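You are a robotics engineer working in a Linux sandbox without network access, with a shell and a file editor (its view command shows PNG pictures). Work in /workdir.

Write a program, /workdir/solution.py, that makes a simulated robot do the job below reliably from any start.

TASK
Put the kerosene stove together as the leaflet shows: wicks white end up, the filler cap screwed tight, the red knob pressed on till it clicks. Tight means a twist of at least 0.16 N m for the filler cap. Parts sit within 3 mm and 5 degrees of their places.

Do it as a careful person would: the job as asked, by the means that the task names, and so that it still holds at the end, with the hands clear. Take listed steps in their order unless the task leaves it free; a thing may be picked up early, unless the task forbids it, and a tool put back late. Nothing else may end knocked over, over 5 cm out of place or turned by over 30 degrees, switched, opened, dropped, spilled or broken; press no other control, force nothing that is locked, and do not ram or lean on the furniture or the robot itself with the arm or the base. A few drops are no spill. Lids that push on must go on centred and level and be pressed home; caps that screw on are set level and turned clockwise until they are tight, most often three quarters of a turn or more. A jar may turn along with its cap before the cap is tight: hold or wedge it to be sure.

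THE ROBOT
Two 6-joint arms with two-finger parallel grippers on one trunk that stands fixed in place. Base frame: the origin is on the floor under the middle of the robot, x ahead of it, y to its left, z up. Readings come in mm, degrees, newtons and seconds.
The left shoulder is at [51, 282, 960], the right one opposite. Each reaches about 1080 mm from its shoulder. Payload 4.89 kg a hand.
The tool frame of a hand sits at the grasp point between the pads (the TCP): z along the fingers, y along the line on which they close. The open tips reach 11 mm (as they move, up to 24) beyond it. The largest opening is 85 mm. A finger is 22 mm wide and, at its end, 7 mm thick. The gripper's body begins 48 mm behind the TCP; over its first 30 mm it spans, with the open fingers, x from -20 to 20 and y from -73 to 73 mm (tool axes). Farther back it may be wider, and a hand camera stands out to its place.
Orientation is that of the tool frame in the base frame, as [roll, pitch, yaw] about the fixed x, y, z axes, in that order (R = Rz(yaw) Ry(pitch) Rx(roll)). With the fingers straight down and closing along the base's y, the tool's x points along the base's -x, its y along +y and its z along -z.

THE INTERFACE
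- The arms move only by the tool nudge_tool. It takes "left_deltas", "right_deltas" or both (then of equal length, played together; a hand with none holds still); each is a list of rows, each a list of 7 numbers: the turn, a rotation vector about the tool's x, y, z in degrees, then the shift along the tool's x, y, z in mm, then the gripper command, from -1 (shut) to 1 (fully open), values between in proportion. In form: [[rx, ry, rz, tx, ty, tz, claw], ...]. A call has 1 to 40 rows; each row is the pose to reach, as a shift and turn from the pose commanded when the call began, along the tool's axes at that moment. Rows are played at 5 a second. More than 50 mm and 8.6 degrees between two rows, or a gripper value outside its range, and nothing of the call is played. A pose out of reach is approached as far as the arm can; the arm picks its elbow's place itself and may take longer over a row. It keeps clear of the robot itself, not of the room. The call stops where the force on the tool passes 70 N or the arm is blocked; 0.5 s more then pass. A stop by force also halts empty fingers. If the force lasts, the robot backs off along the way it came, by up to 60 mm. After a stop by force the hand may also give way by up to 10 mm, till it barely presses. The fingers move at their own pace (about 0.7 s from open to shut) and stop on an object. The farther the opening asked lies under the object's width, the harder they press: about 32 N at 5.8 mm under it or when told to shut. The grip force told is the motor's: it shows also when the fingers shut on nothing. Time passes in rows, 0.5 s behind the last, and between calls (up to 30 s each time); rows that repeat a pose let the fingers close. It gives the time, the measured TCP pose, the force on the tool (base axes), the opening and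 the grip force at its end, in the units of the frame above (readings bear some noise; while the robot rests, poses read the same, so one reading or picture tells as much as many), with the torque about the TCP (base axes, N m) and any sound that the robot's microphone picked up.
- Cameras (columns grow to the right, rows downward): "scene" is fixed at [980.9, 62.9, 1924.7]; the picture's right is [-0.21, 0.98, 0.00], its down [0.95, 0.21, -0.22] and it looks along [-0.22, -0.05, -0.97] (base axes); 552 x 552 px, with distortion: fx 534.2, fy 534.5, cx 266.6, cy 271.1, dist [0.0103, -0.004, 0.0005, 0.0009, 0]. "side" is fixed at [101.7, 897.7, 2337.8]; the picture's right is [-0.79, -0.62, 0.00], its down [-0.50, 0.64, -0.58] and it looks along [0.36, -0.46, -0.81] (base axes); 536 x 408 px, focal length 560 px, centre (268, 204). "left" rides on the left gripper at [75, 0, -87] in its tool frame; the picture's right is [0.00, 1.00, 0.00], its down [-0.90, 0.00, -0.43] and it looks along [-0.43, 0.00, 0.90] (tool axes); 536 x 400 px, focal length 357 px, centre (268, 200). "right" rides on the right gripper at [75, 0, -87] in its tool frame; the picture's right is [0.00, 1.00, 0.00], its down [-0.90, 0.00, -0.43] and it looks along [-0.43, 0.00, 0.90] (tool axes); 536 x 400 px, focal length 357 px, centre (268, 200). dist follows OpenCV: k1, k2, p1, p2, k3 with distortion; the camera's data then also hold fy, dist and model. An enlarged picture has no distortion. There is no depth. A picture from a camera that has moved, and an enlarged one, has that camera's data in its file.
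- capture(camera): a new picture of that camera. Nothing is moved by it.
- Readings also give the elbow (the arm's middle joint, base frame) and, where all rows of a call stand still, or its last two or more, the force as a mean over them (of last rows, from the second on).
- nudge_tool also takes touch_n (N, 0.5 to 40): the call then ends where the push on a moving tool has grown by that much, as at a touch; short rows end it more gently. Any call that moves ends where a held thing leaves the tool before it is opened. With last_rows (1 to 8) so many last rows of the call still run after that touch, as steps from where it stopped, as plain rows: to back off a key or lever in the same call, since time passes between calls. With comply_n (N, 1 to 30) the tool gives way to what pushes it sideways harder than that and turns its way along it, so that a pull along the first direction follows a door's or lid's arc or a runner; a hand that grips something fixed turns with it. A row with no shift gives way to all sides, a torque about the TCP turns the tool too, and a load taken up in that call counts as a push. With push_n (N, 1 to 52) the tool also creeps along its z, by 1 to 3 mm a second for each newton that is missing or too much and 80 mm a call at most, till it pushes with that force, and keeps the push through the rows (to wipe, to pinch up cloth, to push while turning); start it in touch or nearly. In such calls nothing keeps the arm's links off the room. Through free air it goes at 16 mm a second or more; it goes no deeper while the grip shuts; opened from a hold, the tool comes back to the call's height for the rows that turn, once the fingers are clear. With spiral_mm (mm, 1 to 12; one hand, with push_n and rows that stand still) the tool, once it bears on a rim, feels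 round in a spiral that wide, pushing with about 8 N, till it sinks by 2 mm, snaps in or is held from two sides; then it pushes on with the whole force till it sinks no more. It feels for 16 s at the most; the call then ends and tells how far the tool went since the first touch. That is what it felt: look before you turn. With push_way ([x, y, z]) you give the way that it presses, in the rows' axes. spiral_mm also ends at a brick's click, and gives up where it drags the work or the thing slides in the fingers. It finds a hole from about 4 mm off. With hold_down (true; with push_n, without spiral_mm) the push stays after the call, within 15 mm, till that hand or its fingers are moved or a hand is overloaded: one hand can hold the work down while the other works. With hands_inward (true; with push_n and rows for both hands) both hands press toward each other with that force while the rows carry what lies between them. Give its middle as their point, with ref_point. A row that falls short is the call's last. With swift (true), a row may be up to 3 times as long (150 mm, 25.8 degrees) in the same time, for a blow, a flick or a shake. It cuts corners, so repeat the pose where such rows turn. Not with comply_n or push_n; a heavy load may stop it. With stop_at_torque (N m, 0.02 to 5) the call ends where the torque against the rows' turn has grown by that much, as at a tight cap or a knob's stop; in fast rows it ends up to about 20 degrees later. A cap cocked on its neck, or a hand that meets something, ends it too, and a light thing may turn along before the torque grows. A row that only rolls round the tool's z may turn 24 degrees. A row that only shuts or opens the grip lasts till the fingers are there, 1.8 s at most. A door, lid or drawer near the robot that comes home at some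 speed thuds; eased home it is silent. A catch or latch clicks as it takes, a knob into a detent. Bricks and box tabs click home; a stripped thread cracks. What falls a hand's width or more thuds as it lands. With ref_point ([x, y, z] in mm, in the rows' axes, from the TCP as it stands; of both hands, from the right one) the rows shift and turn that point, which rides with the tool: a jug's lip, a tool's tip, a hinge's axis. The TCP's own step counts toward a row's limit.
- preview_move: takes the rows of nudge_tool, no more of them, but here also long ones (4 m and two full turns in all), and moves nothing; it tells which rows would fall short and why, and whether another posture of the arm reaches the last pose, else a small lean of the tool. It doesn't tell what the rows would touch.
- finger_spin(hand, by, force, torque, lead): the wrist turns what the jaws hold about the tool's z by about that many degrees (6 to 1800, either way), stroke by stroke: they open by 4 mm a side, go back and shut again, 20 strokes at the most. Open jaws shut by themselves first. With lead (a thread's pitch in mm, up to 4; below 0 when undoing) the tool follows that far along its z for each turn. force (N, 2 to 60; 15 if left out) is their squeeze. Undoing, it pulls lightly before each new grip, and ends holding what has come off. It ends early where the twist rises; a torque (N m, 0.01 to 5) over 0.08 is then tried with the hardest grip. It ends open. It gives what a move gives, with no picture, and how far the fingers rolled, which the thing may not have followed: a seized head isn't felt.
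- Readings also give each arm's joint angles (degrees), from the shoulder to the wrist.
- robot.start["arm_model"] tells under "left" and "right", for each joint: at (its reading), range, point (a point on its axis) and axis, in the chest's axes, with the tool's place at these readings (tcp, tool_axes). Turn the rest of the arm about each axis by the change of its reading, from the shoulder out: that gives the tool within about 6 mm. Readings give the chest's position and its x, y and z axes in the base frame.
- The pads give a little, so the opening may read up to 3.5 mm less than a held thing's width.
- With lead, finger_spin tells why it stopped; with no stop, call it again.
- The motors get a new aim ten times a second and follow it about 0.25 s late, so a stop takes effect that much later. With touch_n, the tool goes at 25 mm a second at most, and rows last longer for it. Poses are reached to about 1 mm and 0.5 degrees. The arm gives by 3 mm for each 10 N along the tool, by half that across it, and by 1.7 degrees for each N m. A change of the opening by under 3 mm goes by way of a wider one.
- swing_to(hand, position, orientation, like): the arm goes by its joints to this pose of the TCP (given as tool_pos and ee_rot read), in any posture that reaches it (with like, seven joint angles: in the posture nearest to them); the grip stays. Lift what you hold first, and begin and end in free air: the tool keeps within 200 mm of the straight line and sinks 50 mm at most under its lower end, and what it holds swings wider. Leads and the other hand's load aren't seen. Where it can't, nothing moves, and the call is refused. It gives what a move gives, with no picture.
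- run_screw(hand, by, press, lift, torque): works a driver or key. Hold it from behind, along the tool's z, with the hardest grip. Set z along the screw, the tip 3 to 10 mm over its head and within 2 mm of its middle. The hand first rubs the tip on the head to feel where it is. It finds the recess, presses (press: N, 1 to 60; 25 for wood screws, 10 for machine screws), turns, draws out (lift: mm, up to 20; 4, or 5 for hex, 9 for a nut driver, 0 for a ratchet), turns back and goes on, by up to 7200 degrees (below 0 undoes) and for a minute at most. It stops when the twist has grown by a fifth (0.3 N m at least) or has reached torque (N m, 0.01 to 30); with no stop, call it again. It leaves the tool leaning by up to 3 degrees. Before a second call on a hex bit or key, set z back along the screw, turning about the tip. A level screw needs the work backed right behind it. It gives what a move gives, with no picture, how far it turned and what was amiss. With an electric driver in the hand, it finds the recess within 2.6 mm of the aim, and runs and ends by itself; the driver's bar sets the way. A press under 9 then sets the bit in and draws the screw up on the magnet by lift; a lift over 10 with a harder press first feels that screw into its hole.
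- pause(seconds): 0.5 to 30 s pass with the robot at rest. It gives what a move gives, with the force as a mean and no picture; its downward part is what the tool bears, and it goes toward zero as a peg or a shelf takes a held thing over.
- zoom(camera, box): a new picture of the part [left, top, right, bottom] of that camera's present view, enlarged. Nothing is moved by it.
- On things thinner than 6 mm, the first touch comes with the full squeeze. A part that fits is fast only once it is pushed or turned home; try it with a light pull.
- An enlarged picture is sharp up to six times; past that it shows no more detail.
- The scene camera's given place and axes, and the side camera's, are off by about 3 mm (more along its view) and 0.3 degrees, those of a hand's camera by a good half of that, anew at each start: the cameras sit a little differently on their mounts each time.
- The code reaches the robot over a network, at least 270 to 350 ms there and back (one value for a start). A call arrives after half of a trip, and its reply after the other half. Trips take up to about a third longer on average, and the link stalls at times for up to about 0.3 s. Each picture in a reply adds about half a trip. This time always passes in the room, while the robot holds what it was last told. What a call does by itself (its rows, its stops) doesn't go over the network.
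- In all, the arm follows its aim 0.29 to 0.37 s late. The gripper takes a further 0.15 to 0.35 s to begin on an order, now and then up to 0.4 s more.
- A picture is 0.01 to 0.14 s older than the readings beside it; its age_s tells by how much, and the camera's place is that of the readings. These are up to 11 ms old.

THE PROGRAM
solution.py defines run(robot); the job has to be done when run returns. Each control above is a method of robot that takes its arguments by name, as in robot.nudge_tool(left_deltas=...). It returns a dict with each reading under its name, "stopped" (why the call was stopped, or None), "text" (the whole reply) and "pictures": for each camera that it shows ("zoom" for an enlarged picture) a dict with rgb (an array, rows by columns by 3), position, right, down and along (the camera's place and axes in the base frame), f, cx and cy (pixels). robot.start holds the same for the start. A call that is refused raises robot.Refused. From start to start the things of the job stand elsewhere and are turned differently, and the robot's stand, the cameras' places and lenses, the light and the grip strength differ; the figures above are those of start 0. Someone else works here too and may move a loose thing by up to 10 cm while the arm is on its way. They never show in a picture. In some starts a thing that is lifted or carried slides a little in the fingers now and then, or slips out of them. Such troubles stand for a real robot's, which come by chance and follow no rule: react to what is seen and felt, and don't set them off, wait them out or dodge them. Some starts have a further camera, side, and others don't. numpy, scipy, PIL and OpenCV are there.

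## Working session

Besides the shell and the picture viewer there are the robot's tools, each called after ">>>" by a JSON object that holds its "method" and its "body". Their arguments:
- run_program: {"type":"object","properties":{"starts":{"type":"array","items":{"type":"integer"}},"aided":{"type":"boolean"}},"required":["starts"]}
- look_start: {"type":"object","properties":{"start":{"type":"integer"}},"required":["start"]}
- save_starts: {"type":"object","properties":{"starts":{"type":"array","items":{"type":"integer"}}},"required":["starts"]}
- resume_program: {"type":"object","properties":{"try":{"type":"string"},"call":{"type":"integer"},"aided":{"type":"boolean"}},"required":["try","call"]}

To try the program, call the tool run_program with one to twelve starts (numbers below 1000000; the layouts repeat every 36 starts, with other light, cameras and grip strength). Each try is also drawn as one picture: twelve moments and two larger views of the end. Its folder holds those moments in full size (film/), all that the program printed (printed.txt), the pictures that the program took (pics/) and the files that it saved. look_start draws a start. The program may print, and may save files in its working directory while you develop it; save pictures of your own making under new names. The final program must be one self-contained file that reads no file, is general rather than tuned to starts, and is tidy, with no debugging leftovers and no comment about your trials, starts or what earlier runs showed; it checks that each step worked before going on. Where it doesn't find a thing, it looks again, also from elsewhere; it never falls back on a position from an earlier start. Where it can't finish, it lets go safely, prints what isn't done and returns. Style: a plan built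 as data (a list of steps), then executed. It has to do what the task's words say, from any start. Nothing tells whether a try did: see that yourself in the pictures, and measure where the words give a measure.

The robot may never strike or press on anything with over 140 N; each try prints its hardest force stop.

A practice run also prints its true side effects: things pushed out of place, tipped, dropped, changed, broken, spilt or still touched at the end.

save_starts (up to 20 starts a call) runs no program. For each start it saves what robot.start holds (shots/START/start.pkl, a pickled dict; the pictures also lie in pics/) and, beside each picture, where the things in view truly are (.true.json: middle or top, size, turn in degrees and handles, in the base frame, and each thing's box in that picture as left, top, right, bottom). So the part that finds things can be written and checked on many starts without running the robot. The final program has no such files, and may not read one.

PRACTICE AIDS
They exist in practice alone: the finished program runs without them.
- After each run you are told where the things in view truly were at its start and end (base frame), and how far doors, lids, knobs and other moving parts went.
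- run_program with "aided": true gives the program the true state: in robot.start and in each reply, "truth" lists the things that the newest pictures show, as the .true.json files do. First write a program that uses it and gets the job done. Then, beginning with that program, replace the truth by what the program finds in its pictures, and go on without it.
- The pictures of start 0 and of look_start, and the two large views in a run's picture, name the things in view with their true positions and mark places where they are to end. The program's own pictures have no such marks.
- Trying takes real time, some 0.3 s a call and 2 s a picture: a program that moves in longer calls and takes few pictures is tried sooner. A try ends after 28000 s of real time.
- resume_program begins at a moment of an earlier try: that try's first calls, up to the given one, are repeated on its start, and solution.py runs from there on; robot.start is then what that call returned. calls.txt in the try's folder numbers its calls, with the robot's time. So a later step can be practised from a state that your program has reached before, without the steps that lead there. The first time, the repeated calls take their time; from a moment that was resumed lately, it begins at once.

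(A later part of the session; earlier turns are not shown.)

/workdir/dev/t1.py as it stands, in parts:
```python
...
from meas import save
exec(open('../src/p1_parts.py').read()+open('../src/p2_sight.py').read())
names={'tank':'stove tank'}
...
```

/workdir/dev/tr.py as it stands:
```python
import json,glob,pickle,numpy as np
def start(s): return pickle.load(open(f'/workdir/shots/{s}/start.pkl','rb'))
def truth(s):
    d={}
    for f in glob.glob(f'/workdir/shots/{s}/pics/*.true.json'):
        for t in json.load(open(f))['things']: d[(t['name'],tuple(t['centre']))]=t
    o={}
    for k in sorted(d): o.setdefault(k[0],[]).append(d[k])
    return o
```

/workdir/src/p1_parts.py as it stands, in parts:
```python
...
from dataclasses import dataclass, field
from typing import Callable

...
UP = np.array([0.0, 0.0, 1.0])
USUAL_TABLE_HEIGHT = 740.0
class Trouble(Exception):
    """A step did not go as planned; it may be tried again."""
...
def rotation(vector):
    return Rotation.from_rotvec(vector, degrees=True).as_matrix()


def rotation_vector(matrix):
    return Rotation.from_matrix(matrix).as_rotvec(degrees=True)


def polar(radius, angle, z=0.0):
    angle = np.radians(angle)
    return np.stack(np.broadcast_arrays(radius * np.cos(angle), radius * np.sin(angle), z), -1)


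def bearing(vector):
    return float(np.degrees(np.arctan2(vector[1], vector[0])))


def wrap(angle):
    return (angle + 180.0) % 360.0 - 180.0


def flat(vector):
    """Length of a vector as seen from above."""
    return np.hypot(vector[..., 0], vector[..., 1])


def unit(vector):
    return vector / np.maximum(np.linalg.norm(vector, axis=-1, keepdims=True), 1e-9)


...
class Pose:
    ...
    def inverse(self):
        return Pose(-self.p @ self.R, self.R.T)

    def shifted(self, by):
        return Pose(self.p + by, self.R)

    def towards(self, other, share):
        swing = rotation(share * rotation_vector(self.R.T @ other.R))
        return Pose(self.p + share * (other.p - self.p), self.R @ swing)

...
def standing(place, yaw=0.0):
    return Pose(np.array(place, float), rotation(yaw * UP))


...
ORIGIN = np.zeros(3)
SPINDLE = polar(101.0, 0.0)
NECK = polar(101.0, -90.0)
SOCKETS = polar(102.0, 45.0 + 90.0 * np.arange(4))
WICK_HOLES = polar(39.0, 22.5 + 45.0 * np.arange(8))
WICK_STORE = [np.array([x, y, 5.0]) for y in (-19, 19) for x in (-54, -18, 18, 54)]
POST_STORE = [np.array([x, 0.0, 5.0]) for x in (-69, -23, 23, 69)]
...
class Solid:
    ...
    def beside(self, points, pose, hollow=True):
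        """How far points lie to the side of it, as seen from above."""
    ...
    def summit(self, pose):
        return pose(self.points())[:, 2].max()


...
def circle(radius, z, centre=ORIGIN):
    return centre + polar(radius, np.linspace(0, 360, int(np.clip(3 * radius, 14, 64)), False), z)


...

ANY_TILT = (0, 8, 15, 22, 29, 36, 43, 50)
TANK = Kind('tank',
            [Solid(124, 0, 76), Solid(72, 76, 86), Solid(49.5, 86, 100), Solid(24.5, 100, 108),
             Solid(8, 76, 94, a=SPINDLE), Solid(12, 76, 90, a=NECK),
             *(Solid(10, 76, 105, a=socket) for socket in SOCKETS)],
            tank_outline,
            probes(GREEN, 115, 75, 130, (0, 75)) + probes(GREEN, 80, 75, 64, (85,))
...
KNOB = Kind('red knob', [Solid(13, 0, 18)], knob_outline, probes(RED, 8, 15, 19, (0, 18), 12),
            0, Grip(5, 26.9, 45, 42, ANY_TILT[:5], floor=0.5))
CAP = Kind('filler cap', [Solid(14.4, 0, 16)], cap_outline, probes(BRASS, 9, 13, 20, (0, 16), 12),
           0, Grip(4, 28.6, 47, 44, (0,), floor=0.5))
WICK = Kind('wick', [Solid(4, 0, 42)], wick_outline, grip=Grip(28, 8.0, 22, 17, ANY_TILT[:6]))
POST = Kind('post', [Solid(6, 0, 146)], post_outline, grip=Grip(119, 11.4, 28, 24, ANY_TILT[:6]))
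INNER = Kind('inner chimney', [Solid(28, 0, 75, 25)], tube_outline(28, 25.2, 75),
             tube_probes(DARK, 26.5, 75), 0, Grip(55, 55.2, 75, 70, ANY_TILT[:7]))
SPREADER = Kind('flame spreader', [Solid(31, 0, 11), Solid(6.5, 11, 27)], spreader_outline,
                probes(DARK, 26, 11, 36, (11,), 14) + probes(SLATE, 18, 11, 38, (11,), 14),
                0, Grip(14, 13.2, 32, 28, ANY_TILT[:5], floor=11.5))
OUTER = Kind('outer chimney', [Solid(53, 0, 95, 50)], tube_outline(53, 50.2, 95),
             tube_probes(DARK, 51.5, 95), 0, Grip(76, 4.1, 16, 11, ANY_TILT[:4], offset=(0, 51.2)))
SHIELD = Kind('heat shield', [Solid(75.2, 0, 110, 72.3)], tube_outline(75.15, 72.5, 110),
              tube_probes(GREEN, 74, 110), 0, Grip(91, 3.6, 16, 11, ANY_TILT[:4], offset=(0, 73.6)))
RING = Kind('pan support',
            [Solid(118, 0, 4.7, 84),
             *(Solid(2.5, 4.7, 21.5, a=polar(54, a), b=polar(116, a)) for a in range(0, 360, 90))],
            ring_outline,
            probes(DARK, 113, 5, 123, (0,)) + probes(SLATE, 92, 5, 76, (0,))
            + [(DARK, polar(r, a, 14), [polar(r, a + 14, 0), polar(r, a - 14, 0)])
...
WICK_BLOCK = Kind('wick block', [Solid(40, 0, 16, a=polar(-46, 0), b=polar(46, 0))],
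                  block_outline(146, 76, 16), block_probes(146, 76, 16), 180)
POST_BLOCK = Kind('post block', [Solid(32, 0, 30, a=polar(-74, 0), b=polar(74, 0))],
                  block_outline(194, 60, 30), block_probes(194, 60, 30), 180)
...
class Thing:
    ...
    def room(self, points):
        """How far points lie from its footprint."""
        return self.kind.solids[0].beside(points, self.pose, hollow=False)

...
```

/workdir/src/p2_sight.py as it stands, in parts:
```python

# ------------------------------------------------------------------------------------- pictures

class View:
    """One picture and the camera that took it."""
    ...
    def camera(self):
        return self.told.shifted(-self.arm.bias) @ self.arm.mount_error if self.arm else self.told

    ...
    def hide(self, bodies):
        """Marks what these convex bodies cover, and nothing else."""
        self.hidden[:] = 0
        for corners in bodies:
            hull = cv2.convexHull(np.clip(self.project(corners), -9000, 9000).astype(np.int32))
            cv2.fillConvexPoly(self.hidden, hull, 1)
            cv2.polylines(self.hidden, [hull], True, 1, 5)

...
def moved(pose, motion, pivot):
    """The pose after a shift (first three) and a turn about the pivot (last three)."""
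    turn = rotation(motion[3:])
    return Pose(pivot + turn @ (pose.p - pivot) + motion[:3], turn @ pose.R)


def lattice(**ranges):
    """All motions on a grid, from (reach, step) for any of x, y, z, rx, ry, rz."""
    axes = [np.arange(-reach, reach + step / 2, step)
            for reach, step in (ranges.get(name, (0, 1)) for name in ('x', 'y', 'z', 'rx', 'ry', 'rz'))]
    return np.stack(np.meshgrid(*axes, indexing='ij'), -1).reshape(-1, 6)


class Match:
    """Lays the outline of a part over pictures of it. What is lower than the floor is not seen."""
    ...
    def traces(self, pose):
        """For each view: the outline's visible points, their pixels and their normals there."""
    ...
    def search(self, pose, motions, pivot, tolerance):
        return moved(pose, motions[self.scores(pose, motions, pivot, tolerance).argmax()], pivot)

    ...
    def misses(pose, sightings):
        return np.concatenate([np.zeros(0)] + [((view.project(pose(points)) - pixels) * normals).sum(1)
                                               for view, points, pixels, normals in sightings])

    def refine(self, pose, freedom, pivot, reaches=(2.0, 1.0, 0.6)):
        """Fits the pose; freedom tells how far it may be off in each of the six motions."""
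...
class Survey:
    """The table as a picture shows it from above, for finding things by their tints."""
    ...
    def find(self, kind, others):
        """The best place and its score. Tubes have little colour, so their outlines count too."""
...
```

```bash
cd /workdir/src && cat > p3_arm.py <<'E'

# ------------------------------------------------------------------------------------- the arms

CAMERA_MOUNT = Pose(np.array([75.0, 0.0, -87.0]),
                    np.array([[0, 1, 0], [-0.9025, 0, -0.4306], [-0.4306, 0, 0.9025]]).T)
PICTURE = np.array([536.0, 400.0])
FOCAL = 357.4


def tool_axes(heading, tilt=0.0):
    """Fingers down but leaning towards the heading, the camera on the side they lean away from."""
    return rotation(heading * UP) @ rotation([0, -tilt, 0]) @ np.diag([-1.0, 1.0, -1.0])


def tip_reach(gap):
    """How far the finger tips stand out beyond the tool's grasp point."""
    return float(np.interp(gap, [30, 56, 85], [24, 20, 11]))


def hand_bodies(gap):
    """The hand as convex bodies in its own frame, the two finger pads first."""
    half, tip = gap / 2, tip_reach(gap)
    pad = [(half, tip), (half + 7, tip), (half + 7, tip - 6), (half + 14, tip - 13),
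           (half + 14, tip - 39), (half, tip - 39)]
    link = [(half + 3, tip - 39), (half + 14, tip - 36), (half + 30, tip - 46),
            (max(63, half + 31), -68), (35, -80), (8, -60)]

    def box(y, low, high):
        return [(-y, low), (y, low), (y, high), (-y, high)]

    sections = [(np.multiply(shape, (side, 1)), (-width, width))
                for shape, width in ((pad, 11), (link, 19)) for side in (1, -1)]
    sections += [(box(30, -80, -48), (-20, 20)), (box(38, -300, -78), (-38, 38)),
                 (box(16, -120, -80), (66, 101)), (box(12, -126, -100), (38, 66)),
                 (box(20, -124, -82), (-54, -28))]
    return [np.array([[(x, y, z) for y, z in shape] for x in xs], float) for shape, xs in sections]


@lru_cache(maxsize=None)
def hand_points(gap):
    """Points on the hand's surface: those of the pads, and all the others."""
    clouds = []
    for near, far in hand_bodies(gap):
        rim = np.vstack([np.linspace(a, b, int(np.linalg.norm(b - a) / 9) + 1, False)
                         for a, b in zip(near, np.roll(near, 1, 0))])
        depth = far[0] - near[0]
        clouds.append(np.vstack([rim + share * depth for share in np.linspace(0, 1, 4)]))
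    return np.vstack(clouds[:2]), np.vstack(clouds[2:])


class Arm:
    """One arm: where it is, where it was told to be, and what it holds."""

    def __init__(self, robot, name):
        self.robot, self.name, self.side = robot, name, 1 if name == 'left' else -1
        self.base = np.array([60.0, 420.0 * self.side, 960.0])
        self.read(robot.start)
        self.aim, self.gap = self.pose, min(self.opening, 85.0)
        self.biases, self.bias = [], np.zeros(3)
        self.mount_error, self.calibrated = Pose(ORIGIN), False
        self.load, self.hold = None, None

    def read(self, reply):
        angles = reply[f'{self.name}_ee_rot']
        self.pose = Pose(np.array(reply[f'{self.name}_tool_pos'], float),
                         Rotation.from_euler('xyz', angles, degrees=True).as_matrix())
        self.force = np.array(reply[f'{self.name}_force'], float)
        self.opening = float(reply[f'{self.name}_finger_gap'])
        return reply

    def plane(self, tool):
        """The heading of the arm's plane for that tool pose, and the reach it has to spare."""
        wrist = tool.p - 242 * tool.R[:, 2] - self.base
        heading = bearing(wrist) + self.side * np.degrees(np.arcsin(min(134 / flat(wrist), 1)))
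        normal = polar(1.0, heading + 90)
        joint = wrist - 100 * unit(np.cross(tool.R[:, 2], normal))
        return heading, 817 - np.linalg.norm(joint - (joint @ normal) * normal)

    def move(self, *poses, gap=None, step=35.0, rest=1, **guards):
        """Goes through the poses in straight lines. Tells why it stopped early, if it did."""
        self.gap = self.gap if gap is None else gap
        path = [self.aim]
        for pose in poses:
            start = path[-1]
            turn = np.linalg.norm(rotation_vector(start.R.T @ pose.R))
            count = int(np.ceil(max(np.linalg.norm(pose.p - start.p) / step, turn / 7.5)))
            path += [start.towards(pose, (k + 1) / count) for k in range(count)]
        path = path[1:] + [path[-1]] * max(rest, len(path) == 1)
        for first in range(0, len(path), 40):
            stopped = self.play(path[first:first + 40], guards)
            if stopped:
                return stopped
        return None

    def play(self, path, guards):
        steps = [self.aim.inverse() @ pose for pose in path]
        rows = [[*map(float, rotation_vector(step.R)), *map(float, step.p), self.gap / 42.5 - 1]
                for step in steps]
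        self.reply = self.read(self.robot.nudge_tool(**{f'{self.name}_deltas': rows}, **guards))
        travelled = np.linalg.norm(path[-1].p - self.aim.p)
        if self.reply['stopped'] and len(guards) == 1 and 'touch_n' in guards:
            way = path[-1].p - self.aim.p
            share = np.clip((self.pose.p - self.aim.p) @ way / max(way @ way, 1e-6), 0, 1)
            self.aim = self.aim.towards(path[-1], share)
        elif self.reply['stopped'] or 'push_n' in guards or flat(self.pose.p - path[-1].p) > 8:
            self.aim = self.pose
        elif travelled > 20 and np.linalg.norm(self.force) < 1.8:
            self.aim = path[-1].towards(self.pose, 0.3)
        else:
            self.aim = path[-1]
        return self.reply['stopped']

    def rise(self, by, **options):
        return self.move(self.aim.shifted(by * UP), **options)

    def correct(self, target):
        """Moves by as much as the tool is off the target, whatever its load makes it sag."""
        turn = target.R @ self.pose.R.T
        return self.move(Pose(self.aim.p + target.p - self.pose.p, turn @ self.aim.R), step=8)

    def look(self, points=None):
        """A picture from the hand's camera, enlarged to these points if any are given."""
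        zoom = 1.0
        if points is not None:
            local = (self.pose @ CAMERA_MOUNT).inverse()(points)
            pixels = PICTURE / 2 + FOCAL * local[:, :2] / np.maximum(local[:, 2:], 30)
            low, high = np.clip([pixels.min(0) - 10, pixels.max(0) + 10], 0, PICTURE)
            zoom = min(4.0, (PICTURE / np.maximum(high - low, 1)).min())
        if zoom < 1.2:
            picture = self.robot.capture(camera=self.name)['pictures'][self.name]
        else:
            corner = np.clip((low + high - PICTURE / zoom) / 2, 0, PICTURE - PICTURE / zoom)
            box = [int(v) for v in (*corner, *(corner + PICTURE / zoom))]
            picture = self.robot.zoom(camera=self.name, box=box)['pictures']['zoom']
        view = View(picture, self)
        if not self.calibrated:
            self.biases.append(view.told.p - self.pose(CAMERA_MOUNT.p))
            self.bias = np.mean(self.biases, 0)
        self.pose = view.told.shifted(-self.bias) @ CAMERA_MOUNT.inverse()
        view.hide(self.bodies())
        return view

    def bodies(self):
        return [self.pose(body.reshape(-1, 3)) for body in hand_bodies(self.opening)]

    def viewpoint(self, point, distance, offset, tilt):
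        """The tool pose that faces the camera to a point, leaning as much more as the reach asks."""
        for lean in range(tilt, 66, 5):
            axes = tool_axes(bearing(point - self.base) + offset, lean)
            tool = Pose(point - axes @ CAMERA_MOUNT([0, 0, distance]), axes)
            if self.plane(tool)[1] > 15:
                break
        return tool

    def parking(self):
        return Pose(np.array([400.0, 330.0 * self.side, 1040.0]), tool_axes(0))


# ------------------------------------------------------------------------------ planning a grasp

def holds(kind, tilts):
    """Tool poses, in the part's frame, that hold it."""
    grip = kind.grip
    for tilt in tilts:
        sine, cosine = np.sin(np.radians(tilt)), np.cos(np.radians(tilt))
        ahead, height = grip.offset[0], max(grip.tips, grip.floor + 1 + 11 * sine)
        if grip.offset[1]:
            # A wall is pinched only so deep that the links behind the pads pass over its rim.
            depth = min(kind.height - grip.tips, 42 * cosine - 20 * sine - 3)
            ahead, height = (depth + 11 * sine) * sine / cosine / 2, kind.height - depth
        axes = tool_axes(0, tilt)
        for aside in {grip.offset[1], -grip.offset[1]}:
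            yield tilt, Pose(np.array([ahead, aside, height]) - tip_reach(grip.width) * axes[:, 2], axes)


class Clutter:
    """What the hand has to keep clear of."""

    def __init__(self, things, table):
        self.table = table
        self.solids = [(thing, solid, solid.summit(thing.pose))
                       for thing in things for solid in thing.kind.solids]

    def crowding(self, tool, gap, target):
        """A cost for all that the hand comes near to; only the pads may be at the target."""
        pads, others = (tool(points) for points in hand_points(gap))
        whole = np.vstack([pads, others])
        rooms = [3 * (others[:, 2].min() - self.table)]
        for thing, solid, top in self.solids:
            points = others if thing is target else whole
            points = points[points[:, 2] < top + 4]
            if len(points):
                aside, above = solid.beside(points, thing.pose), 3 * (points[:, 2] - top)
                rooms.append(np.maximum(aside, above).min())
        rooms = np.array(rooms)
        return (1.5 * np.maximum(10 - rooms, 0) + 60 * (rooms < 1)).sum()

    def headroom(self, points):
        """How far these points have to rise to pass well over everything."""
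        needs = [self.table + 12 - points[:, 2].min()]
        for thing, solid, top in self.solids:
            low = points[points[:, 2] < top + 60]
            over = low[solid.beside(low, thing.pose, hollow=False) < 20]
            if len(over):
                needs.append(top + 14 - over[:, 2].min())
        return max(needs)


def best_tool(arm, frames, hold, gap, clutter, target, lift):
    """Of these equal poses of a part, the one that the arm holds best: (cost, tool pose)."""
    options = []
    for frame in frames:
        tool = frame @ hold
        heading, spare = arm.plane(tool)
        spare = min(spare, arm.plane(tool.shifted(lift * UP))[1])
        off = abs(wrap(bearing(tool.R[:, 1]) - 90 - heading))
        if spare > 3 and off < 115:
            options.append((0.08 * off + 0.3 * max(off - 60, 0) + 0.4 * max(25 - spare, 0), tool))
    best = (np.inf, None)
    for cost, tool in sorted(options, key=lambda option: option[0]):
        if cost < best[0]:
            best = min(best, (cost + clutter.crowding(tool, gap, target), tool), key=lambda o: o[0])
    return best


def turned(kind, pose):
    """The poses of a part that differ only by a turn that does not matter to a grip or a seat."""
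    return [pose @ standing(ORIGIN, yaw) for yaw in range(0, 360, 90 if kind is RING else 10)]

E
cat > p4_job.py <<'E'

# -------------------------------------------------------------------------------------- the job

@dataclass(frozen=True)
class Seat:
    """Where a part belongs on the tank."""
    kind: Kind
    place: np.ndarray           # of its foot, in the tank's frame
    entry: float                # how much higher its foot meets the seat's edge
    fasten: Callable = None     # what is done once it bears on the seat
    peg: bool = False           # whether the hand may feel round for the hole


class Job:
    LOOSE = (TANK, SHIELD, RING, WICK_BLOCK, POST_BLOCK, KNOB, CAP, SPREADER, OUTER, INNER)
    STORES = {WICK_BLOCK: (WICK, WICK_STORE), POST_BLOCK: (POST, POST_STORE)}

    def __init__(self, robot):
        self.robot = robot
        self.arms = [Arm(robot, 'left'), Arm(robot, 'right')]
        self.table, self.edge, self.scene_error = USUAL_TABLE_HEIGHT, None, np.zeros(3)
        self.things = [Thing(kind) for kind in self.LOOSE]
        self.tank = self.things[0]
        self.things += [Thing(kind, on=block) for block in self.things if block.kind in self.STORES
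                        for kind, places in [self.STORES[block.kind]] for _ in places]

    def other(self, arm):
        return self.arms[arm is self.arms[0]]

    def placed(self):
        """The things whose place is known and that are not in a hand."""
        held = [arm.load for arm in self.arms]
        return [thing for thing in self.things if thing.pose and thing not in held and thing.on not in
                [load for load in held if load]]

    def clutter(self):
        return Clutter(self.placed(), self.table)

    def relocate(self, thing, pose):
        """Notes a new place for a thing and for all that it bears."""
        borne = [other for other in self.things if other.on is thing]
        for index, other in enumerate(borne):
            if thing.pose:
                other.pose = pose @ thing.pose.inverse() @ other.pose
            else:
                other.pose = pose @ standing(self.STORES[thing.kind][1][index])
        thing.pose = pose

    # -- getting about

    def travel(self, arm, goal, gap=None, raised=False):
        """Up as far as the things on the way ask, across, and carefully down to the goal."""
        other = self.other(arm)
        if min(flat(arm.aim.towards(goal, share).p - other.pose.p) for share in (0.5, 0.75, 1)) < 175:
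            self.park(other)
        gap = arm.gap if gap is None else gap
        points = np.vstack(hand_points(round(arm.opening if arm.load else max(gap, arm.gap))))
        if arm.load:
            points = np.vstack([points, arm.hold(arm.load.kind.points())])
        clutter, start = self.clutter(), arm.aim
        way = [start.towards(goal, share) for share in np.linspace(0, 1, 8 + int(flat(goal.p - start.p) / 25))]
        floors = [pose.p[2] + clutter.headroom(pose(points)) for pose in way]
        if raised:
            goal = goal.shifted(max(floors[-1] - goal.p[2], 0) * UP)
        above = [pose.shifted(max(max(floors) - pose.p[2], 0) * UP) for pose in (start, goal)]
        tight = floors[-1] > goal.p[2] + 1
        self.expect_free(arm, arm.move(*above, *[goal][tight:], gap=gap, step=30 if arm.load else 45))
        if tight:
            self.expect_free(arm, arm.move(goal, step=5, touch_n=5))

    def expect_free(self, arm, stopped):
        if stopped:
            raise Trouble(f'the {arm.name} hand was stopped on its way: {stopped}')

    def park(self, arm):
        if np.linalg.norm(arm.aim.p - arm.parking().p) > 20:
            self.travel(arm, arm.parking(), raised=True)

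    def watch(self, arm):
        """Takes the idle hand to where its camera sees the stove from the side."""
        axes = tool_axes(-60 * arm.side, 33)
        goal = Pose(self.tank.pose.p + 150 * UP - axes @ CAMERA_MOUNT([0, 0, 450]), axes)
        if np.linalg.norm(arm.aim.p - goal.p) > 25:
            self.travel(arm, goal, gap=85)

    # -- finding things

    def survey(self):
        """Finds in the fixed camera all that stands loose on the table."""
        for arm in self.arms:
            self.park(arm)
        view = View(self.robot.capture(camera='scene')['pictures']['scene'])
        view.told = view.told.shifted(-self.scene_error)
        survey, found = Survey(view, self.table), []
        self.edge = survey.edge
        for thing in self.things:
            if thing.on is None and all(thing is not arm.load for arm in self.arms):
                score, pose = survey.find(thing.kind, found)
                if score < 0.55:
                    continue
                if thing.pose and thing.kind.symmetry == 180 and abs(wrap(pose.yaw - thing.pose.yaw)) > 90:
                    pose = pose @ standing(ORIGIN, 180)
                self.relocate(thing, pose)
                found.append(thing)
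        missing = [thing.kind.name for thing in self.things if thing.on is None and thing not in found]
        if missing:
            raise Trouble('not found: ' + ', '.join(missing))

    def match(self, thing, views, floor=-np.inf):
        """Sets a thing's outline against pictures, leaving out what the hands and others cover."""
        for view in views:
            near = flat(thing.pose.p - view.camera.p)
            covers = [other for other in self.things if other.pose and other is not thing and
                      (other.on is thing or any(other is arm.load for arm in self.arms)
                       or other is not thing.on and other is not self.tank
                       and flat(other.pose.p - view.camera.p) < near - 8)]
            hands = [arm for arm in self.arms if arm is view.arm or
                     (arm.pose.p - view.camera.p) @ view.camera.R[:, 2] > 200]
            bodies = [body for cover in covers + hands for body in cover.bodies()]
            view.hide([body for body in bodies if ((body - view.camera.p) @ view.camera.R[:, 2]).min() > 5
                       or view.arm and len(body) == 12])
        return Match(thing.kind, views, floor)

    def measure_standing(self, thing, views, reach):
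        """Fits the place of a thing that stands on the table or in a block. Tells if it is there."""
        pose, in_block = thing.pose, thing.on is not None
        match = self.match(thing, views, thing.on.pose.p[2] + thing.on.kind.height if in_block else -np.inf)
        turn = 4 if thing.kind.symmetry else 0
        if in_block:
            lean = np.degrees(6 / thing.kind.height)
            pose = match.search(pose, lattice(rx=(lean, lean / 8), ry=(lean, lean / 8)), pose.p, 0.7)
            pose = match.refine(pose, (0.5, 0.5, 0, 2, 2, 0), pose.p, (1.2, 0.6))
        else:
            motions = lattice(x=(reach, 1.5), y=(reach, 1.5), rz=(turn * (reach > 5), 1))
            pose = match.search(pose, motions, pose.p, 1.0)
            pose = match.refine(pose, (3, 3, 0, 0, 0, turn / 2), pose.p)
        there = match.support(pose) > 0.5
        if there:
            self.relocate(thing, pose)
        return there

    def calibrate(self, arm):
        """Finds how the hand's camera sits on its mount, from several views of the tank."""
        first, views, poses = not any(each.calibrated for each in self.arms), [], []
        seen_from_above = self.tank.pose
        self.park(self.other(arm))
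        for distance, offset, tilt in ((300, 0, 0), (215, -50, 0), (195, 0, 25), (215, 50, 0), (0, 0, 0)):
            if distance:
                goal = arm.viewpoint(self.tank.pose.p + 100 * UP, distance, offset, tilt)
                self.travel(arm, goal, gap=85, raised=True)
            else:
                self.watch(arm)
            views.append(arm.look(self.tank.pose(TANK.solids[0].points()[24:] + 25 * UP)))
            if not self.measure_standing(self.tank, views[-1:], 9 if poses else 27):
                raise Trouble('the tank is not where it was')
            poses.append(self.tank.pose)
        start, amounts = poses[0], np.zeros(10)

        def apply(x):
            arm.mount_error = Pose(3 * x[:3], rotation(0.3 * x[3:6]))
            return moved(start, np.array([*(10 * x[6:9]), 0, 0, 2 * x[9]]), start.p)

        for reach in (1.0, 0.8, 0.6):
            sightings = [seen for view, pose in zip(views, poses)
                         for seen in Match(TANK, [view]).sightings(pose, reach)]
            amounts = least_squares(lambda x: np.append(Match.misses(apply(x), sightings), 0.7 * x),
                                    amounts, loss='soft_l1' if reach == 1 else 'cauchy', f_scale=0.4).x
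            poses = [apply(amounts)] * len(views)
        if min(Match(TANK, [view]).support(poses[0]) for view in views) < 0.6:
            arm.mount_error = Pose(ORIGIN)
            raise Trouble('the views of the tank do not agree')
        arm.calibrated = True
        if first:
            error = seen_from_above.p - poses[0].p
            self.table, self.scene_error = poses[0].p[2], self.scene_error + error * [1, 1, 0]
            for thing in self.things:
                thing.pose = thing.pose.shifted(-error)
        self.relocate(self.tank, poses[0])

    def calibrate_cameras(self):
        for arm in sorted(self.arms, key=lambda arm: flat(self.tank.pose.p - arm.base)):
            if not arm.calibrated:
                self.calibrate(arm)

    # -- taking things up and putting them down

    def plan_grasp(self, thing, goal, tilts, lift, arms=None):
        """The arm and tool pose that suit both a thing's place and its goal, or None."""
        kind, clutter, best = thing.kind, self.clutter(), (np.inf, None)
        at_goal = Clutter([other for other in self.placed() if other is not thing], self.table)
        for arm in arms or self.arms:
            for tilt, hold in holds(kind, tilts):
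                cost = 0.3 * tilt + 0.02 * flat(thing.pose.p - arm.base)
                if cost > best[0]:
                    break
                frames = turned(kind, thing.pose)
                if kind is TANK:
                    frames = [frame for frame in frames if np.isfinite(best_tool(
                        arm, [goal @ thing.pose.inverse() @ frame], hold, 50, clutter, thing, lift)[0])]
                else:
                    cost += best_tool(arm, turned(kind, goal), hold, kind.grip.release, at_goal, thing, 30)[0]
                more, tool = best_tool(arm, frames, hold, kind.grip.approach, clutter, thing, lift)
                if cost + more < best[0]:
                    best = cost + more, (arm, tool, tilt)
        return best[1] if best[0] < 130 else None

    def grasp(self, thing, goal, tilts, lift):
        """Looks at a thing from close by, then grips it. Gives the arm that holds it."""
        kind, grip = thing.kind, thing.kind.grip
        plan = self.plan_grasp(thing, goal, tilts, lift)
        if plan is None:
            raise Trouble(f'no way to grip the {kind.name}')
        arm, tool, tilt = plan
        hover = max(kind.height - grip.tips, 0) + 25
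        for _ in range(3):
            before = thing.pose
            self.travel(arm, tool.shifted(hover * UP), gap=grip.approach)
            views = [arm.look()]
            if not all(self.measure_standing(each, views, 12) for each in (thing.on, thing) if each):
                raise Trouble(f'the {kind.name} is not where it was')
            if flat(thing.pose.p - before.p) < 7:
                break
            tool = thing.pose @ before.inverse() @ tool
        tool = (self.plan_grasp(thing, goal, [tilt], lift, [arm]) or plan)[1]
        self.expect_free(arm, arm.move(tool.shifted((hover - 12) * UP), step=20, rest=0))
        if arm.move(tool, step=5, touch_n=5) and arm.pose.p[2] > tool.p[2] + 1.5:
            raise Trouble(f'the fingers met something above the {kind.name}')
        seen = arm.pose.inverse() @ thing.pose
        arm.move(gap=0, rest=2)
        if not -2 < arm.opening - grip.width < 3 + 0.05 * tilt:
            arm.move(gap=grip.approach)
            raise Trouble(f'the fingers did not close on the {kind.name}')
        pinch = (tool.inverse() @ thing.pose).p[1]
        arm.load, arm.hold = thing, Pose(np.array([seen.p[0], pinch, seen.p[2]]), seen.R)
        return arm

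    def let_go(self, arm):
        """Opens the fingers and draws them up and off the thing."""
        thing, grip = arm.load, arm.load.kind.grip
        self.relocate(thing, arm.pose @ arm.hold)
        arm.aim = Pose(arm.pose.p, arm.aim.R)
        arm.load = None
        arm.move(gap=grip.release, rest=2)
        arm.rise(thing.kind.height - grip.tips + 25, step=12)

    def slide(self, thing, goal, tilts):
        """Carries a thing to another place on the table, just clear of the top."""
        arm = self.grasp(thing, goal, tilts, 10)
        lift = 12 if thing is self.tank else 7
        end = (goal @ thing.pose.inverse() @ arm.aim).shifted(lift * UP)
        self.expect_free(arm, arm.rise(lift, step=3))
        self.expect_free(arm, arm.move(end, step=8))
        arm.rise(-lift, step=2)
        self.let_go(arm)
        self.relocate(thing, goal)
        if not self.measure_standing(thing, [arm.look()], 12):
            raise Trouble(f'the {thing.kind.name} is not where it was set down')

    def free_places(self, thing, places):
        """Which places a thing can be slid to in a straight line, leaving room for the fingers."""
        radius, start = thing.kind.radius, thing.pose.p
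        free = places[:, 0] > min(self.edge + radius + 8, start[0] - 1)
        ways = start + np.linspace(0, 1, 12)[:, None, None] * (places - start)
        for other in self.placed():
            if other is not thing and other.on is None:
                now = other.room(start) - 1
                free &= other.room(places) > min(radius + 32, now)
                free &= (other.room(ways) > min(radius + 12, now)).all(0)
        return places[free]

    def bring_tank(self):
        """Moves and turns the tank, if need be, so that both hands reach it well."""
        def strain(places):
            return sum(np.maximum(flat(places - arm.base) - 865, 0) ** 2 for arm in self.arms) ** 0.5

        def neck_reach(pose):
            return min(flat(pose(NECK) - arm.base) for arm in self.arms)

        nearest = min(self.arms, key=lambda arm: flat(self.tank.pose.p - arm.base))
        if not nearest.calibrated:
            self.calibrate(nearest)
        capped = any(thing.kind is CAP and thing.on is self.tank for thing in self.things)
        for _ in range(3):
            pose = self.tank.pose
            places = self.free_places(self.tank, pose.p + lattice(x=(200, 8), y=(200, 8))[:, :3])
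            place = places[(strain(places) + 0.1 * flat(places - pose.p)).argmin()]
            if strain(pose.p) - strain(place) < 20 or strain(pose.p) < 35:
                place = pose.p
            goals = [standing(place, pose.yaw + turn) for turn in sorted(range(-170, 180, 10), key=abs)]
            goal = next((goal for goal in goals if capped or neck_reach(goal) < 875), goals[0])
            if goal is goals[0] and place is pose.p:
                return
            if not self.plan_grasp(self.tank, goal, TANK.grip.tilts, 10):
                goal = goals[0] if place is not pose.p else pose.towards(goal, 0.5)
            self.slide(self.tank, goal, TANK.grip.tilts)

    def fetch(self, thing):
        """Slides a thing that is too far for a good grip towards the nearer arm."""
        base = min((arm.base for arm in self.arms), key=lambda base: flat(thing.pose.p - base))
        places = self.free_places(thing, thing.pose.p + lattice(x=(200, 8), y=(200, 8))[:, :3])
        cost = np.maximum(flat(places - base), 900) + 0.3 * flat(places - thing.pose.p)
        self.slide(thing, Pose(places[cost.argmin()], thing.pose.R), STEEP_TILTS)

    # -- fitting a part

    def seat_pose(self, seat):
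        return self.tank.pose @ standing(seat.place)

    def both_views(self, arm, seat, pose):
        """Pictures of a part and its seat from the working hand and from the side."""
        around = self.seat_pose(seat)(circle(32, seat.entry))
        points = np.vstack([pose(seat.kind.points()), around])
        return [each.look(points) for each in (arm, self.other(arm))]

    def check_tank(self, views):
        match = self.match(self.tank, views)
        pose = match.refine(self.tank.pose, (1, 1, 0, 0, 0, 0.4), self.tank.pose.p, (1.5, 0.8))
        if match.support(pose) < 0.5:
            raise Trouble('the tank is not where it was')
        self.relocate(self.tank, pose)

    def measure_free(self, thing, views, pivot, floor=-np.inf):
        """Fits all five freedoms of a part near its expected pose. Tells how well it fits."""
        match, pose = self.match(thing, views, floor), thing.pose
        freedom = (3, 3, 3, 3, 3, 2 * bool(thing.kind.symmetry))
        fits = [match.refine(pose, freedom, pivot, (1.5, 0.8, 0.5))]
        if match.support(fits[0]) < 0.75:
            lean = np.degrees(1.5 / max(thing.kind.height, thing.kind.radius, 30))
            motions = lattice(x=(3, 1.5), y=(3, 1.5), z=(12, 1.5), rx=(5 * lean, lean), ry=(5 * lean, lean))
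            fits.append(match.refine(match.search(pose, motions, pivot, 1.0), freedom, pivot, (1.5, 0.8, 0.5)))
        support, pose = max(((match.support(fit), fit) for fit in fits), key=lambda entry: entry[0])
        if support > 0.45:
            thing.pose = pose
        return support > 0.45

    def tool_over(self, arm, seat, height, choose=False):
        """The tool pose that has the held part upright and that high over its seat."""
        frames, hold = turned(seat.kind, self.seat_pose(seat)), arm.hold.inverse()
        if choose:
            tool = best_tool(arm, frames, hold, seat.kind.grip.release, self.clutter(), arm.load, 30)[1]
            if tool is None:
                raise Trouble(f'the seat of the {seat.kind.name} is out of reach')
        elif seat.kind.symmetry:
            tool = min((frame @ hold for frame in frames), key=lambda t: -np.trace(t.R.T @ arm.pose.R))
        else:
            tool = standing(frames[0].p, (arm.pose @ arm.hold).yaw) @ hold
        return tool.shifted(height * UP)

    def align(self, arm, seat, height):
        """Brings the held part, as the cameras see it, straight over its seat."""
        thing = arm.load
        for _ in range(4):
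            thing.pose = arm.pose @ arm.hold
            views = self.both_views(arm, seat, thing.pose)
            self.check_tank(views)
            if not self.measure_free(thing, views, arm.pose([0, 0, 15])):
                raise Trouble(f'the {thing.kind.name} is not seen in the hand')
            arm.hold = arm.pose.inverse() @ thing.pose
            off, lean = flat(thing.pose.p - self.seat_pose(seat).p), thing.pose.lean
            for _ in range(3):
                part = arm.pose @ arm.hold
                if flat(part.p - self.seat_pose(seat).p) < 0.55 and part.lean < 0.8 and not (
                        seat.kind.symmetry and abs(wrap(4 * (part.yaw - self.tank.pose.yaw))) > 1.2):
                    break
                self.expect_free(arm, arm.correct(self.tool_over(arm, seat, height)))
            if off < 3 and lean < 3:
                return

    def height_over(self, arm, seat):
        return (arm.pose @ arm.hold).p[2] - self.seat_pose(seat).p[2]

    def lower(self, arm, seat, force=3.0):
        """Down until it bears on something. Tells how high over its seat the part is then."""
        arm.rise(-self.height_over(arm, seat) - 4, step=1.5, rest=0, touch_n=force)
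        return self.height_over(arm, seat)

    def push_home(self, arm, seat):
        height = self.lower(arm, seat, 5 if seat.kind is POST else 3)
        if height > 2:
            height = self.lower(arm, seat, 4 if seat.peg else 2)
        if height > 2 and seat.peg:
            down = [float(v) for v in arm.aim.R.T @ -UP]
            arm.move(rest=3, push_n=8, spiral_mm=4, push_way=down)
            height = self.lower(arm, seat, 4)
        return height < 2

    def click_on(self, arm, seat):
        """Presses the knob down its spindle until it snaps."""
        self.lower(arm, seat)
        for _ in range(12):
            if 'snap' in arm.reply['text'] or 'click' in arm.reply['text']:
                return True
            if arm.force[2] > 22:
                break
            arm.rise(-2.5, step=2.5, rest=1)
        return False

    def screw_on(self, arm, seat):
        """Sets the cap on its neck and turns it until it is tight."""
        if self.lower(arm, seat) > 6.5:
            return False
        for _ in range(4):
            reply = arm.read(self.robot.finger_spin(hand=arm.name, by=720, force=20, torque=0.25, lead=1.5))
            arm.aim, arm.gap, arm.reply = arm.pose, arm.opening, reply
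            if 'torque asked' in reply['text']:
                return True
        return False

    def fit(self, seat):
        """Takes a part, sets it on its seat, and checks that it sits there."""
        kind = seat.kind
        thing = min((thing for thing in self.things if thing.kind is kind and thing.on is not self.tank),
                    key=lambda thing: thing.pose.p[0] + 0.3 * abs(thing.pose.p[1]))
        lift = self.seat_pose(seat).p[2] + seat.entry + 15 - thing.pose.p[2]
        if kind.grip.offset[1] and not self.plan_grasp(thing, self.seat_pose(seat), kind.grip.tilts, lift):
            self.fetch(thing)
        arm = self.grasp(thing, self.seat_pose(seat), kind.grip.tilts, lift)
        self.expect_free(arm, arm.rise(thing.on.kind.height + 2 if thing.on else 10, step=6, rest=0))
        thing.on = None
        around = self.seat_pose(seat)(np.vstack([circle(r, 0) for r in np.linspace(1, kind.radius - 20, 4)]))
        hover = self.clutter().headroom(around) if kind in (OUTER, SHIELD) else 0
        heights = [hover, seat.entry + 9] if hover > seat.entry + 30 else [seat.entry + 12]
        self.travel(arm, self.tool_over(arm, seat, heights[0], choose=True))
        self.watch(self.other(arm))
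        for height in heights:
            if self.height_over(arm, seat) > height + 10:
                self.expect_free(arm, arm.rise(height - self.height_over(arm, seat), step=5, touch_n=3))
            self.align(arm, seat, height)
        for _ in range(4):
            if (seat.fasten or Job.push_home)(self, arm, seat):
                break
            arm.rise(seat.entry + 9 - self.height_over(arm, seat) + arm.pose.p[2] - arm.aim.p[2], step=4)
            self.align(arm, seat, heights[-1])
        else:
            raise Trouble(f'the {kind.name} does not go onto its seat')
        self.let_go(arm)
        thing.on, goal = self.tank, self.seat_pose(seat)
        thing.pose = goal
        views = self.both_views(arm, seat, goal)
        self.check_tank(views)
        goal = self.seat_pose(seat)
        seen = self.measure_free(thing, views, goal.p, goal.p[2] + seat.entry * (kind in (WICK, POST, SPREADER)))
        if not seen or np.linalg.norm(thing.pose.p - goal.p) > 2.5 or thing.pose.lean > 3.5:
            raise Trouble(f'the {kind.name} does not sit right')

    def clear_hands(self):
        for arm in self.arms:
            self.park(arm)


@dataclass(frozen=True)
class Step:
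    title: str
    action: Callable
    arguments: tuple = ()


def fitting(title, *seat, **options):
    return Step(title, Job.fit, (Seat(*seat, **options),))


PLAN = [
    Step('find the parts', Job.survey),
    Step('bring the tank within reach', Job.bring_tank),
    Step('calibrate the hand cameras', Job.calibrate_cameras),
    fitting('press the red knob on', KNOB, SPINDLE + 81.2 * UP, 12.3, Job.click_on),
    fitting('screw the filler cap on', CAP, NECK + 79.7 * UP, 9.6, Job.screw_on),
    Step('bring the tank within reach', Job.bring_tank),
    *(fitting(f'put wick {k + 1} in', WICK, hole + 85 * UP, 15.3, peg=True) for k, hole in enumerate(WICK_HOLES)),
    fitting('set the inner chimney on', INNER, 100.3 * UP, 7.7),
    fitting('set the flame spreader on', SPREADER, 167.3 * UP, 8.0),
    fitting('set the outer chimney on', OUTER, 85.0 * UP, 15.3),
    fitting('set the heat shield on', SHIELD, 75.0 * UP, 10.0),
    *(fitting(f'put post {k + 1} in', POST, socket + 75 * UP, 30.0, peg=True) for k, socket in enumerate(SOCKETS)),
    fitting('lay the pan support on', RING, 211.0 * UP, 10.0),
    Step('take the hands away', Job.clear_hands),
]


def run(robot):
    job = Job(robot)
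    for step in PLAN:
        try:
            step.action(job, *step.arguments)
        except Trouble as trouble:
            print(f'Not done: {step.title} ({trouble}).')
            return
E
python - <<'E'
s=open('p1_parts.py').read()
s=s.replace("from typing import","from functools import lru_cache\nfrom typing import")
s=s.replace("ANY_TILT = (0, 8, 15, 22, 29, 36, 43, 50)\n","ANY_TILT = (0, 8, 15, 22, 29, 36, 43, 50)\nSTEEP_TILTS = (22, 29, 36, 43, 50, 55, 60)\n")
s=s.replace("ANY_TILT[:4], offset=(0,","ANY_TILT[:5], offset=(0,")
open('p1_parts.py','w').write(s)
E
cat > ../dev/hook.py <<'E'


# ===== practice logging (not part of the final program) =====
import pickle, time, traceback
np.set_printoptions(suppress=True, precision=1, linewidth=200)
LOG = []; T0 = time.time(); CTX = {'step': ''}
def _f(p): return f'[{p.p[0]:.1f} {p.p[1]:.1f} {p.p[2]:.1f} lean {p.lean:.1f} yaw {p.yaw:.1f}]'
_play = Arm.play
def play(self, path, guards):
    r = _play(self, path, guards); rep = self.reply
    extra = [l[:150] for l in rep['text'].split('\n') if l and not l.startswith(('left_', 'right_', 'time_s', 'chest', 'left joints', 'right joints'))]
    extra = ' | '.join(extra).replace("stopped: the force on the tool changed by as much as was asked; the commanded pose now lies on the row's line, as far along as the tool got", 'TOUCH')
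    CTX['n'] = CTX.get('n', 0) + 1
    print(f"   .{self.name[0]} t{rep['time_s']:.0f} rows {len(path)} {self.pose.p} e{self.pose.p - path[-1].p} F{self.force} gap {self.opening} {list(guards) or ''} {extra}")
    return r
Arm.play = play
_vinit = View.__init__
def vinit(self, picture, arm=None):
    _vinit(self, picture, arm); self.id = len(LOG)
    ok, jpg = cv2.imencode('.png', self.rgb)
    LOG.append(dict(step=CTX['step'], png=jpg, pic={k: v for k, v in picture.items() if k != 'rgb'}, arm=arm and arm.name, fits=[]))
View.__init__ = vinit
_support = Match.support
def support(self, pose):
    s = _support(self, pose)
    for v in self.views:
        LOG[v.id]['fits'].append(dict(kind=self.kind.name, p=pose.p, R=pose.R, s=s, floor=self.floor, views=[w.id for w in self.views], hidden=np.packbits(v.hidden), cam=(v.camera.p, v.camera.R),
            pix=np.vstack([np.zeros((0, 2))] + [t[2] for t in Match(self.kind, [v], self.floor).traces(pose)]).astype('f4')))
    print(f'   see {self.kind.name} {[v.id for v in self.views]} {s:.2f} {_f(pose)}')
    return s
Match.support = support
def wrapm(name, after):
    f = getattr(Job, name)
    def g(self, *a, **k):
        r = f(self, *a, **k); after(self, r, *a, **k); return r
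    setattr(Job, name, g)
wrapm('calibrate', lambda j, r, arm: print('  CAL', arm.name, arm.bias, arm.mount_error.p, rotation_vector(arm.mount_error.R).round(2).tolist(), _f(j.tank.pose), 'scene', j.scene_error))
wrapm('grasp', lambda j, r, t, *a, **k: print('  GRASP', t.kind.name, r.name, f'head {bearing(r.pose.R[:,1])-90:.0f} tilt {180-r.pose.lean:.0f} gap {r.opening} hold', r.hold.p))
_mf = Job.measure_free
def mf(self, thing, views, pivot, *a, **k):
    b = thing.pose; r = _mf(self, thing, views, pivot, *a, **k); arm = views[0].arm; R = tool_axes(bearing(arm.pose.R[:, 1]) - 90) @ np.diag([-1, 1, -1])
    print('  FREE', thing.kind.name, 'held' if arm.load else 'seated', r, 'd', (thing.pose.p - b.p) @ R, 'turn', rotation_vector(thing.pose.R @ b.R.T) @ R)
    return r
Job.measure_free = mf
def _wrapstep(step):
    def act(job, *a):
        CTX['step'] = step.title; CTX['job'] = job
        print(f'== {step.title} ({time.time() - T0:.0f}s real)')
        return step.action(job, *a)
    return Step(step.title, act, step.arguments)
PLAN = [_wrapstep(s) for s in PLAN]
_run = run
def run(robot):
    try:
        _run(robot)
    except Exception:
        print(traceback.format_exc()[-1500:])
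    pickle.dump(LOG, open('log.pkl', 'wb'))
    print(f'END {time.time() - T0:.0f}s real, {len(LOG)} pictures, {CTX.get("n")} moves')
E
cat > ../build.sh <<'E'
#!/bin/bash
cd /workdir; cat src/p1_parts.py src/p2_sight.py src/p3_arm.py src/p4_job.py > solution.py
[ "$1" = final ] || cat dev/hook.py $2 >> solution.py
python -c "import ast;ast.parse(open('solution.py').read())" && wc -l solution.py
E
chmod +x ../build.sh; ../build.sh; cd ..; python -c "import solution"
```

```text
1339 solution.py
```

>>> {"method": "run_program", "body": {"starts": [0]}}

```text
start 0: the program ran to its end; ended at 0 s after 0 calls; force stops 0; side effects: none; picture: runs/013_start0/film.png
truly, at the start (base frame, mm): stove tank middle [841.0, 45.0, 794.0], turned -93.0 degrees; wick middle [658.0, -181.0, 766.0], turned -93.0 degrees; wick middle [657.0, -217.0, 766.0], turned -93.0 degrees; wick middle [655.0, -253.0, 766.0], turned -93.0 degrees; wick middle [653.0, -288.0, 766.0], turned -93.0 degrees; wick middle [696.0, -182.0, 766.0], turned -93.0 degrees; wick middle [695.0, -218.0, 766.0], turned -93.0 degrees; wick middle [693.0, -254.0, 766.0], turned -93.0 degrees; wick middle [691.0, -290.0, 766.0], turned -93.0 degrees; inner chimney middle [788.0, -356.0, 777.0], turned 46.0 degrees; outer chimney middle [955.0, -352.0, 787.0], turned -153.0 degrees; heat shield middle [948.0, -183.0, 795.0], turned -88.0 degrees; flame spreader middle [784.0, -260.0, 753.0], turned -93.0 degrees; stove post middle [674.0, 434.0, 818.0], turned -93.0 degrees; stove post middle [672.0, 388.0, 818.0], turned -93.0 degrees; stove post middle [670.0, 342.0, 818.0], turned -93.0 degrees
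truly, at the end (base frame, mm): stove tank middle [841.0, 45.0, 794.0], turned -93.0 degrees; wick middle [658.0, -181.0, 766.0], turned -93.0 degrees; wick middle [657.0, -217.0, 766.0], turned -93.0 degrees; wick middle [655.0, -253.0, 766.0], turned -93.0 degrees; wick middle [653.0, -288.0, 766.0], turned -93.0 degrees; wick middle [696.0, -182.0, 766.0], turned -93.0 degrees; wick middle [695.0, -218.0, 766.0], turned -93.0 degrees; wick middle [693.0, -254.0, 766.0], turned -93.0 degrees; wick middle [691.0, -290.0, 766.0], turned -93.0 degrees; inner chimney middle [788.0, -356.0, 777.0], turned 46.0 degrees; outer chimney middle [955.0, -352.0, 787.0], turned -153.0 degrees; heat shield middle [948.0, -183.0, 795.0], turned -88.0 degrees; flame spreader middle [784.0, -260.0, 753.0], turned -93.0 degrees; stove post middle [674.0, 434.0, 818.0], turned -93.0 degrees; stove post middle [672.0, 388.0, 818.0], turned -93.0 degrees; stove post middle [670.0, 342.0, 818.0], turned -93.0 degrees
== find the parts (0s real)
Traceback (most recent call last):
  File "solution.py", line 1335, in run
    _run(robot)
    ~~~~^^^^^^^
  File "solution.py", line 1277, in run
    step.action(job, *step.arguments)
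    ~~~~~~~~~~~^^^^^^^^^^^^^^^^^^^^^^
  File "solution.py", line 1329, in act
    return step.action(job, *a)
           ~~~~~~~~~~~^^^^^^^^^
  File "solution.py", line 884, in survey
    self.park(arm)
    ~~~~~~~~~^^^^^
  File "solution.py", line 870, in park
    self.travel(arm, arm.parking(), raised=True)
    ~~~~~~~~~~~^^^^^^^^^^^^^^^^^^^^^^^^^^^^^^^^^
  File "solution.py", line 860, in travel
    self.expect_free(arm, arm.move(*above, *[goal][tight:], gap=gap, step=30 if arm.load else 45))
                                            ~~~~~~^^^^^^^^
TypeError: slice indices must be integers or None or have an __index__ method

END 0s real, 0 pictures, None moves
```

```bash
cd /workdir && sed -i 's/tight = floors\[-1\] > goal.p\[2\] + 1/tight = bool(floors[-1] > goal.p[2] + 1)/' src/p4_job.py && cat > dev/dry.py <<'E'
import sys,time,pickle
from tr import *
exec(''.join(open(f'/workdir/src/{n}.py').read() for n in('p1_parts','p2_sight','p3_arm','p4_job')))
np.set_printoptions(suppress=True,precision=0)
LAY=pickle.load(open('/workdir/dev/lay.pkl','rb'))
class Fake:
    def __init__(s,n):
        s.start=start(n);s.st=dict(s.start);s.rows=0;s.calls=0;s.pics=0;s.minspare=99
    def nudge_tool(s,**k):
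        for a in s.job.arms:
            rows=k.get(a.name+'_deltas')
            if rows:
                assert len(rows)<=40
                r=np.array(rows);d=np.diff(np.vstack([np.zeros(7),r]),axis=0);assert np.linalg.norm(d[:,3:6],axis=1).max()<50,d
                s.rows+=len(rows);s.calls+=1
                for row in r: s.minspare=min(s.minspare,a.plane(a.aim@Pose(row[3:6],rotation(row[:3])))[1])
                p=a.aim@Pose(r[-1,3:6],rotation(r[-1,:3]))
                s.st[a.name+'_tool_pos']=p.p;s.st[a.name+'_ee_rot']=Rotation.from_matrix(p.R).as_euler('xyz',degrees=True)
                s.st[a.name+'_finger_gap']=max(a.gap,s.width if a.gap==0 else 0)
        s.st['text']='snap torque asked';return s.st
    def finger_spin(s,**k): return s.st
    def capture(s,camera,**k):
        s.pics+=1;a=[a for a in s.job.arms if a.name==camera][0];c=a.pose@CAMERA_MOUNT
        p=dict(rgb=np.zeros((40,53,3),'u1'),position=c.p,right=c.R[:,0],down=c.R[:,1],along=c.R[:,2],f=35.,cx=26,cy=20)
        return dict(pictures={camera:p,'zoom':p})
    zoom=capture
def survey(s):
    for a in s.arms: s.park(a)
    s.edge,L=s.robot.lay
    for t in s.things:
        if t.on is None: s.relocate(t,standing(*L[t.kind.name]))
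Job.survey=survey
Job.measure_standing=lambda s,*a:True
Job.measure_free=lambda s,*a:True
Job.check_tank=lambda s,*a:True
def cal(s,arm): arm.calibrated=True
Job.calibrate=cal
_g=Job.grasp
def grasp(s,t,*a,**k):
    s.robot.width=t.kind.grip.width;arm=_g(s,t,*a,**k)
    c=s.clutter().crowding(arm.pose,t.kind.grip.approach,t)
    s.robot.log.append(f'{t.kind.name[:5]}:{arm.name[0]}{180-arm.pose.lean:.0f}/{wrap(bearing(arm.pose.R[:,1])-90):.0f}'+(f'!{c:.0f}' if c>12 else ''));return arm
Job.grasp=grasp
_l=Job.let_go
def let_go(s,arm):
    t=arm.load;c=s.clutter().crowding(arm.pose.shifted(4*UP*(t.kind is not TANK)),t.kind.grip.release,t);s.robot.log[-1]+=f'>{wrap(bearing(arm.pose.R[:,1])-90):.0f}'+(f'!{c:.0f}' if c>12 else '')+(f'{(arm.pose@arm.hold).p[:2]}' if t is s.tank else '')
    _l(s,arm)
Job.let_go=let_go
if __name__=='__main__':
  for n in eval(sys.argv[1]):
    t0=time.time();r=Fake(n);r.lay=LAY[n];r.log=[];j=Job(r);r.job=j
    if n==9: r.lay[1]['inner chimney']=(np.array([657,-297,740.]),0)
    try:
        for st in PLAN: st.action(j,*st.arguments)
    except Trouble as e: r.log.append(f'TROUBLE {e}')
    print(n,' '.join(l for l in r.log if len(sys.argv)>2 or not l.startswith('wick') or '!' in l),f'| rows {r.rows} calls {r.calls} pics {r.pics} spare {r.minspare:.0f} {time.time()-t0:.0f}s',flush=True)
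E
cd dev && python dry.py "range(20)"
```

```text
Traceback (most recent call last):
  File "/workdir/dev/dry.py", line 54, in <module>
    for st in PLAN: st.action(j,*st.arguments)
                    ~~~~~~~~~^^^^^^^^^^^^^^^^^
  File "<string>", line 885, in survey
  File "/workdir/dev/dry.py", line 23, in capture
    s.pics+=1;a=[a for a in s.job.arms if a.name==camera][0];c=a.pose@CAMERA_MOUNT
                ~~~~~~~~~~~~~~~~~~~~~~~~~~~~~~~~~~~~~~~~~^^^
IndexError: list index out of range
```

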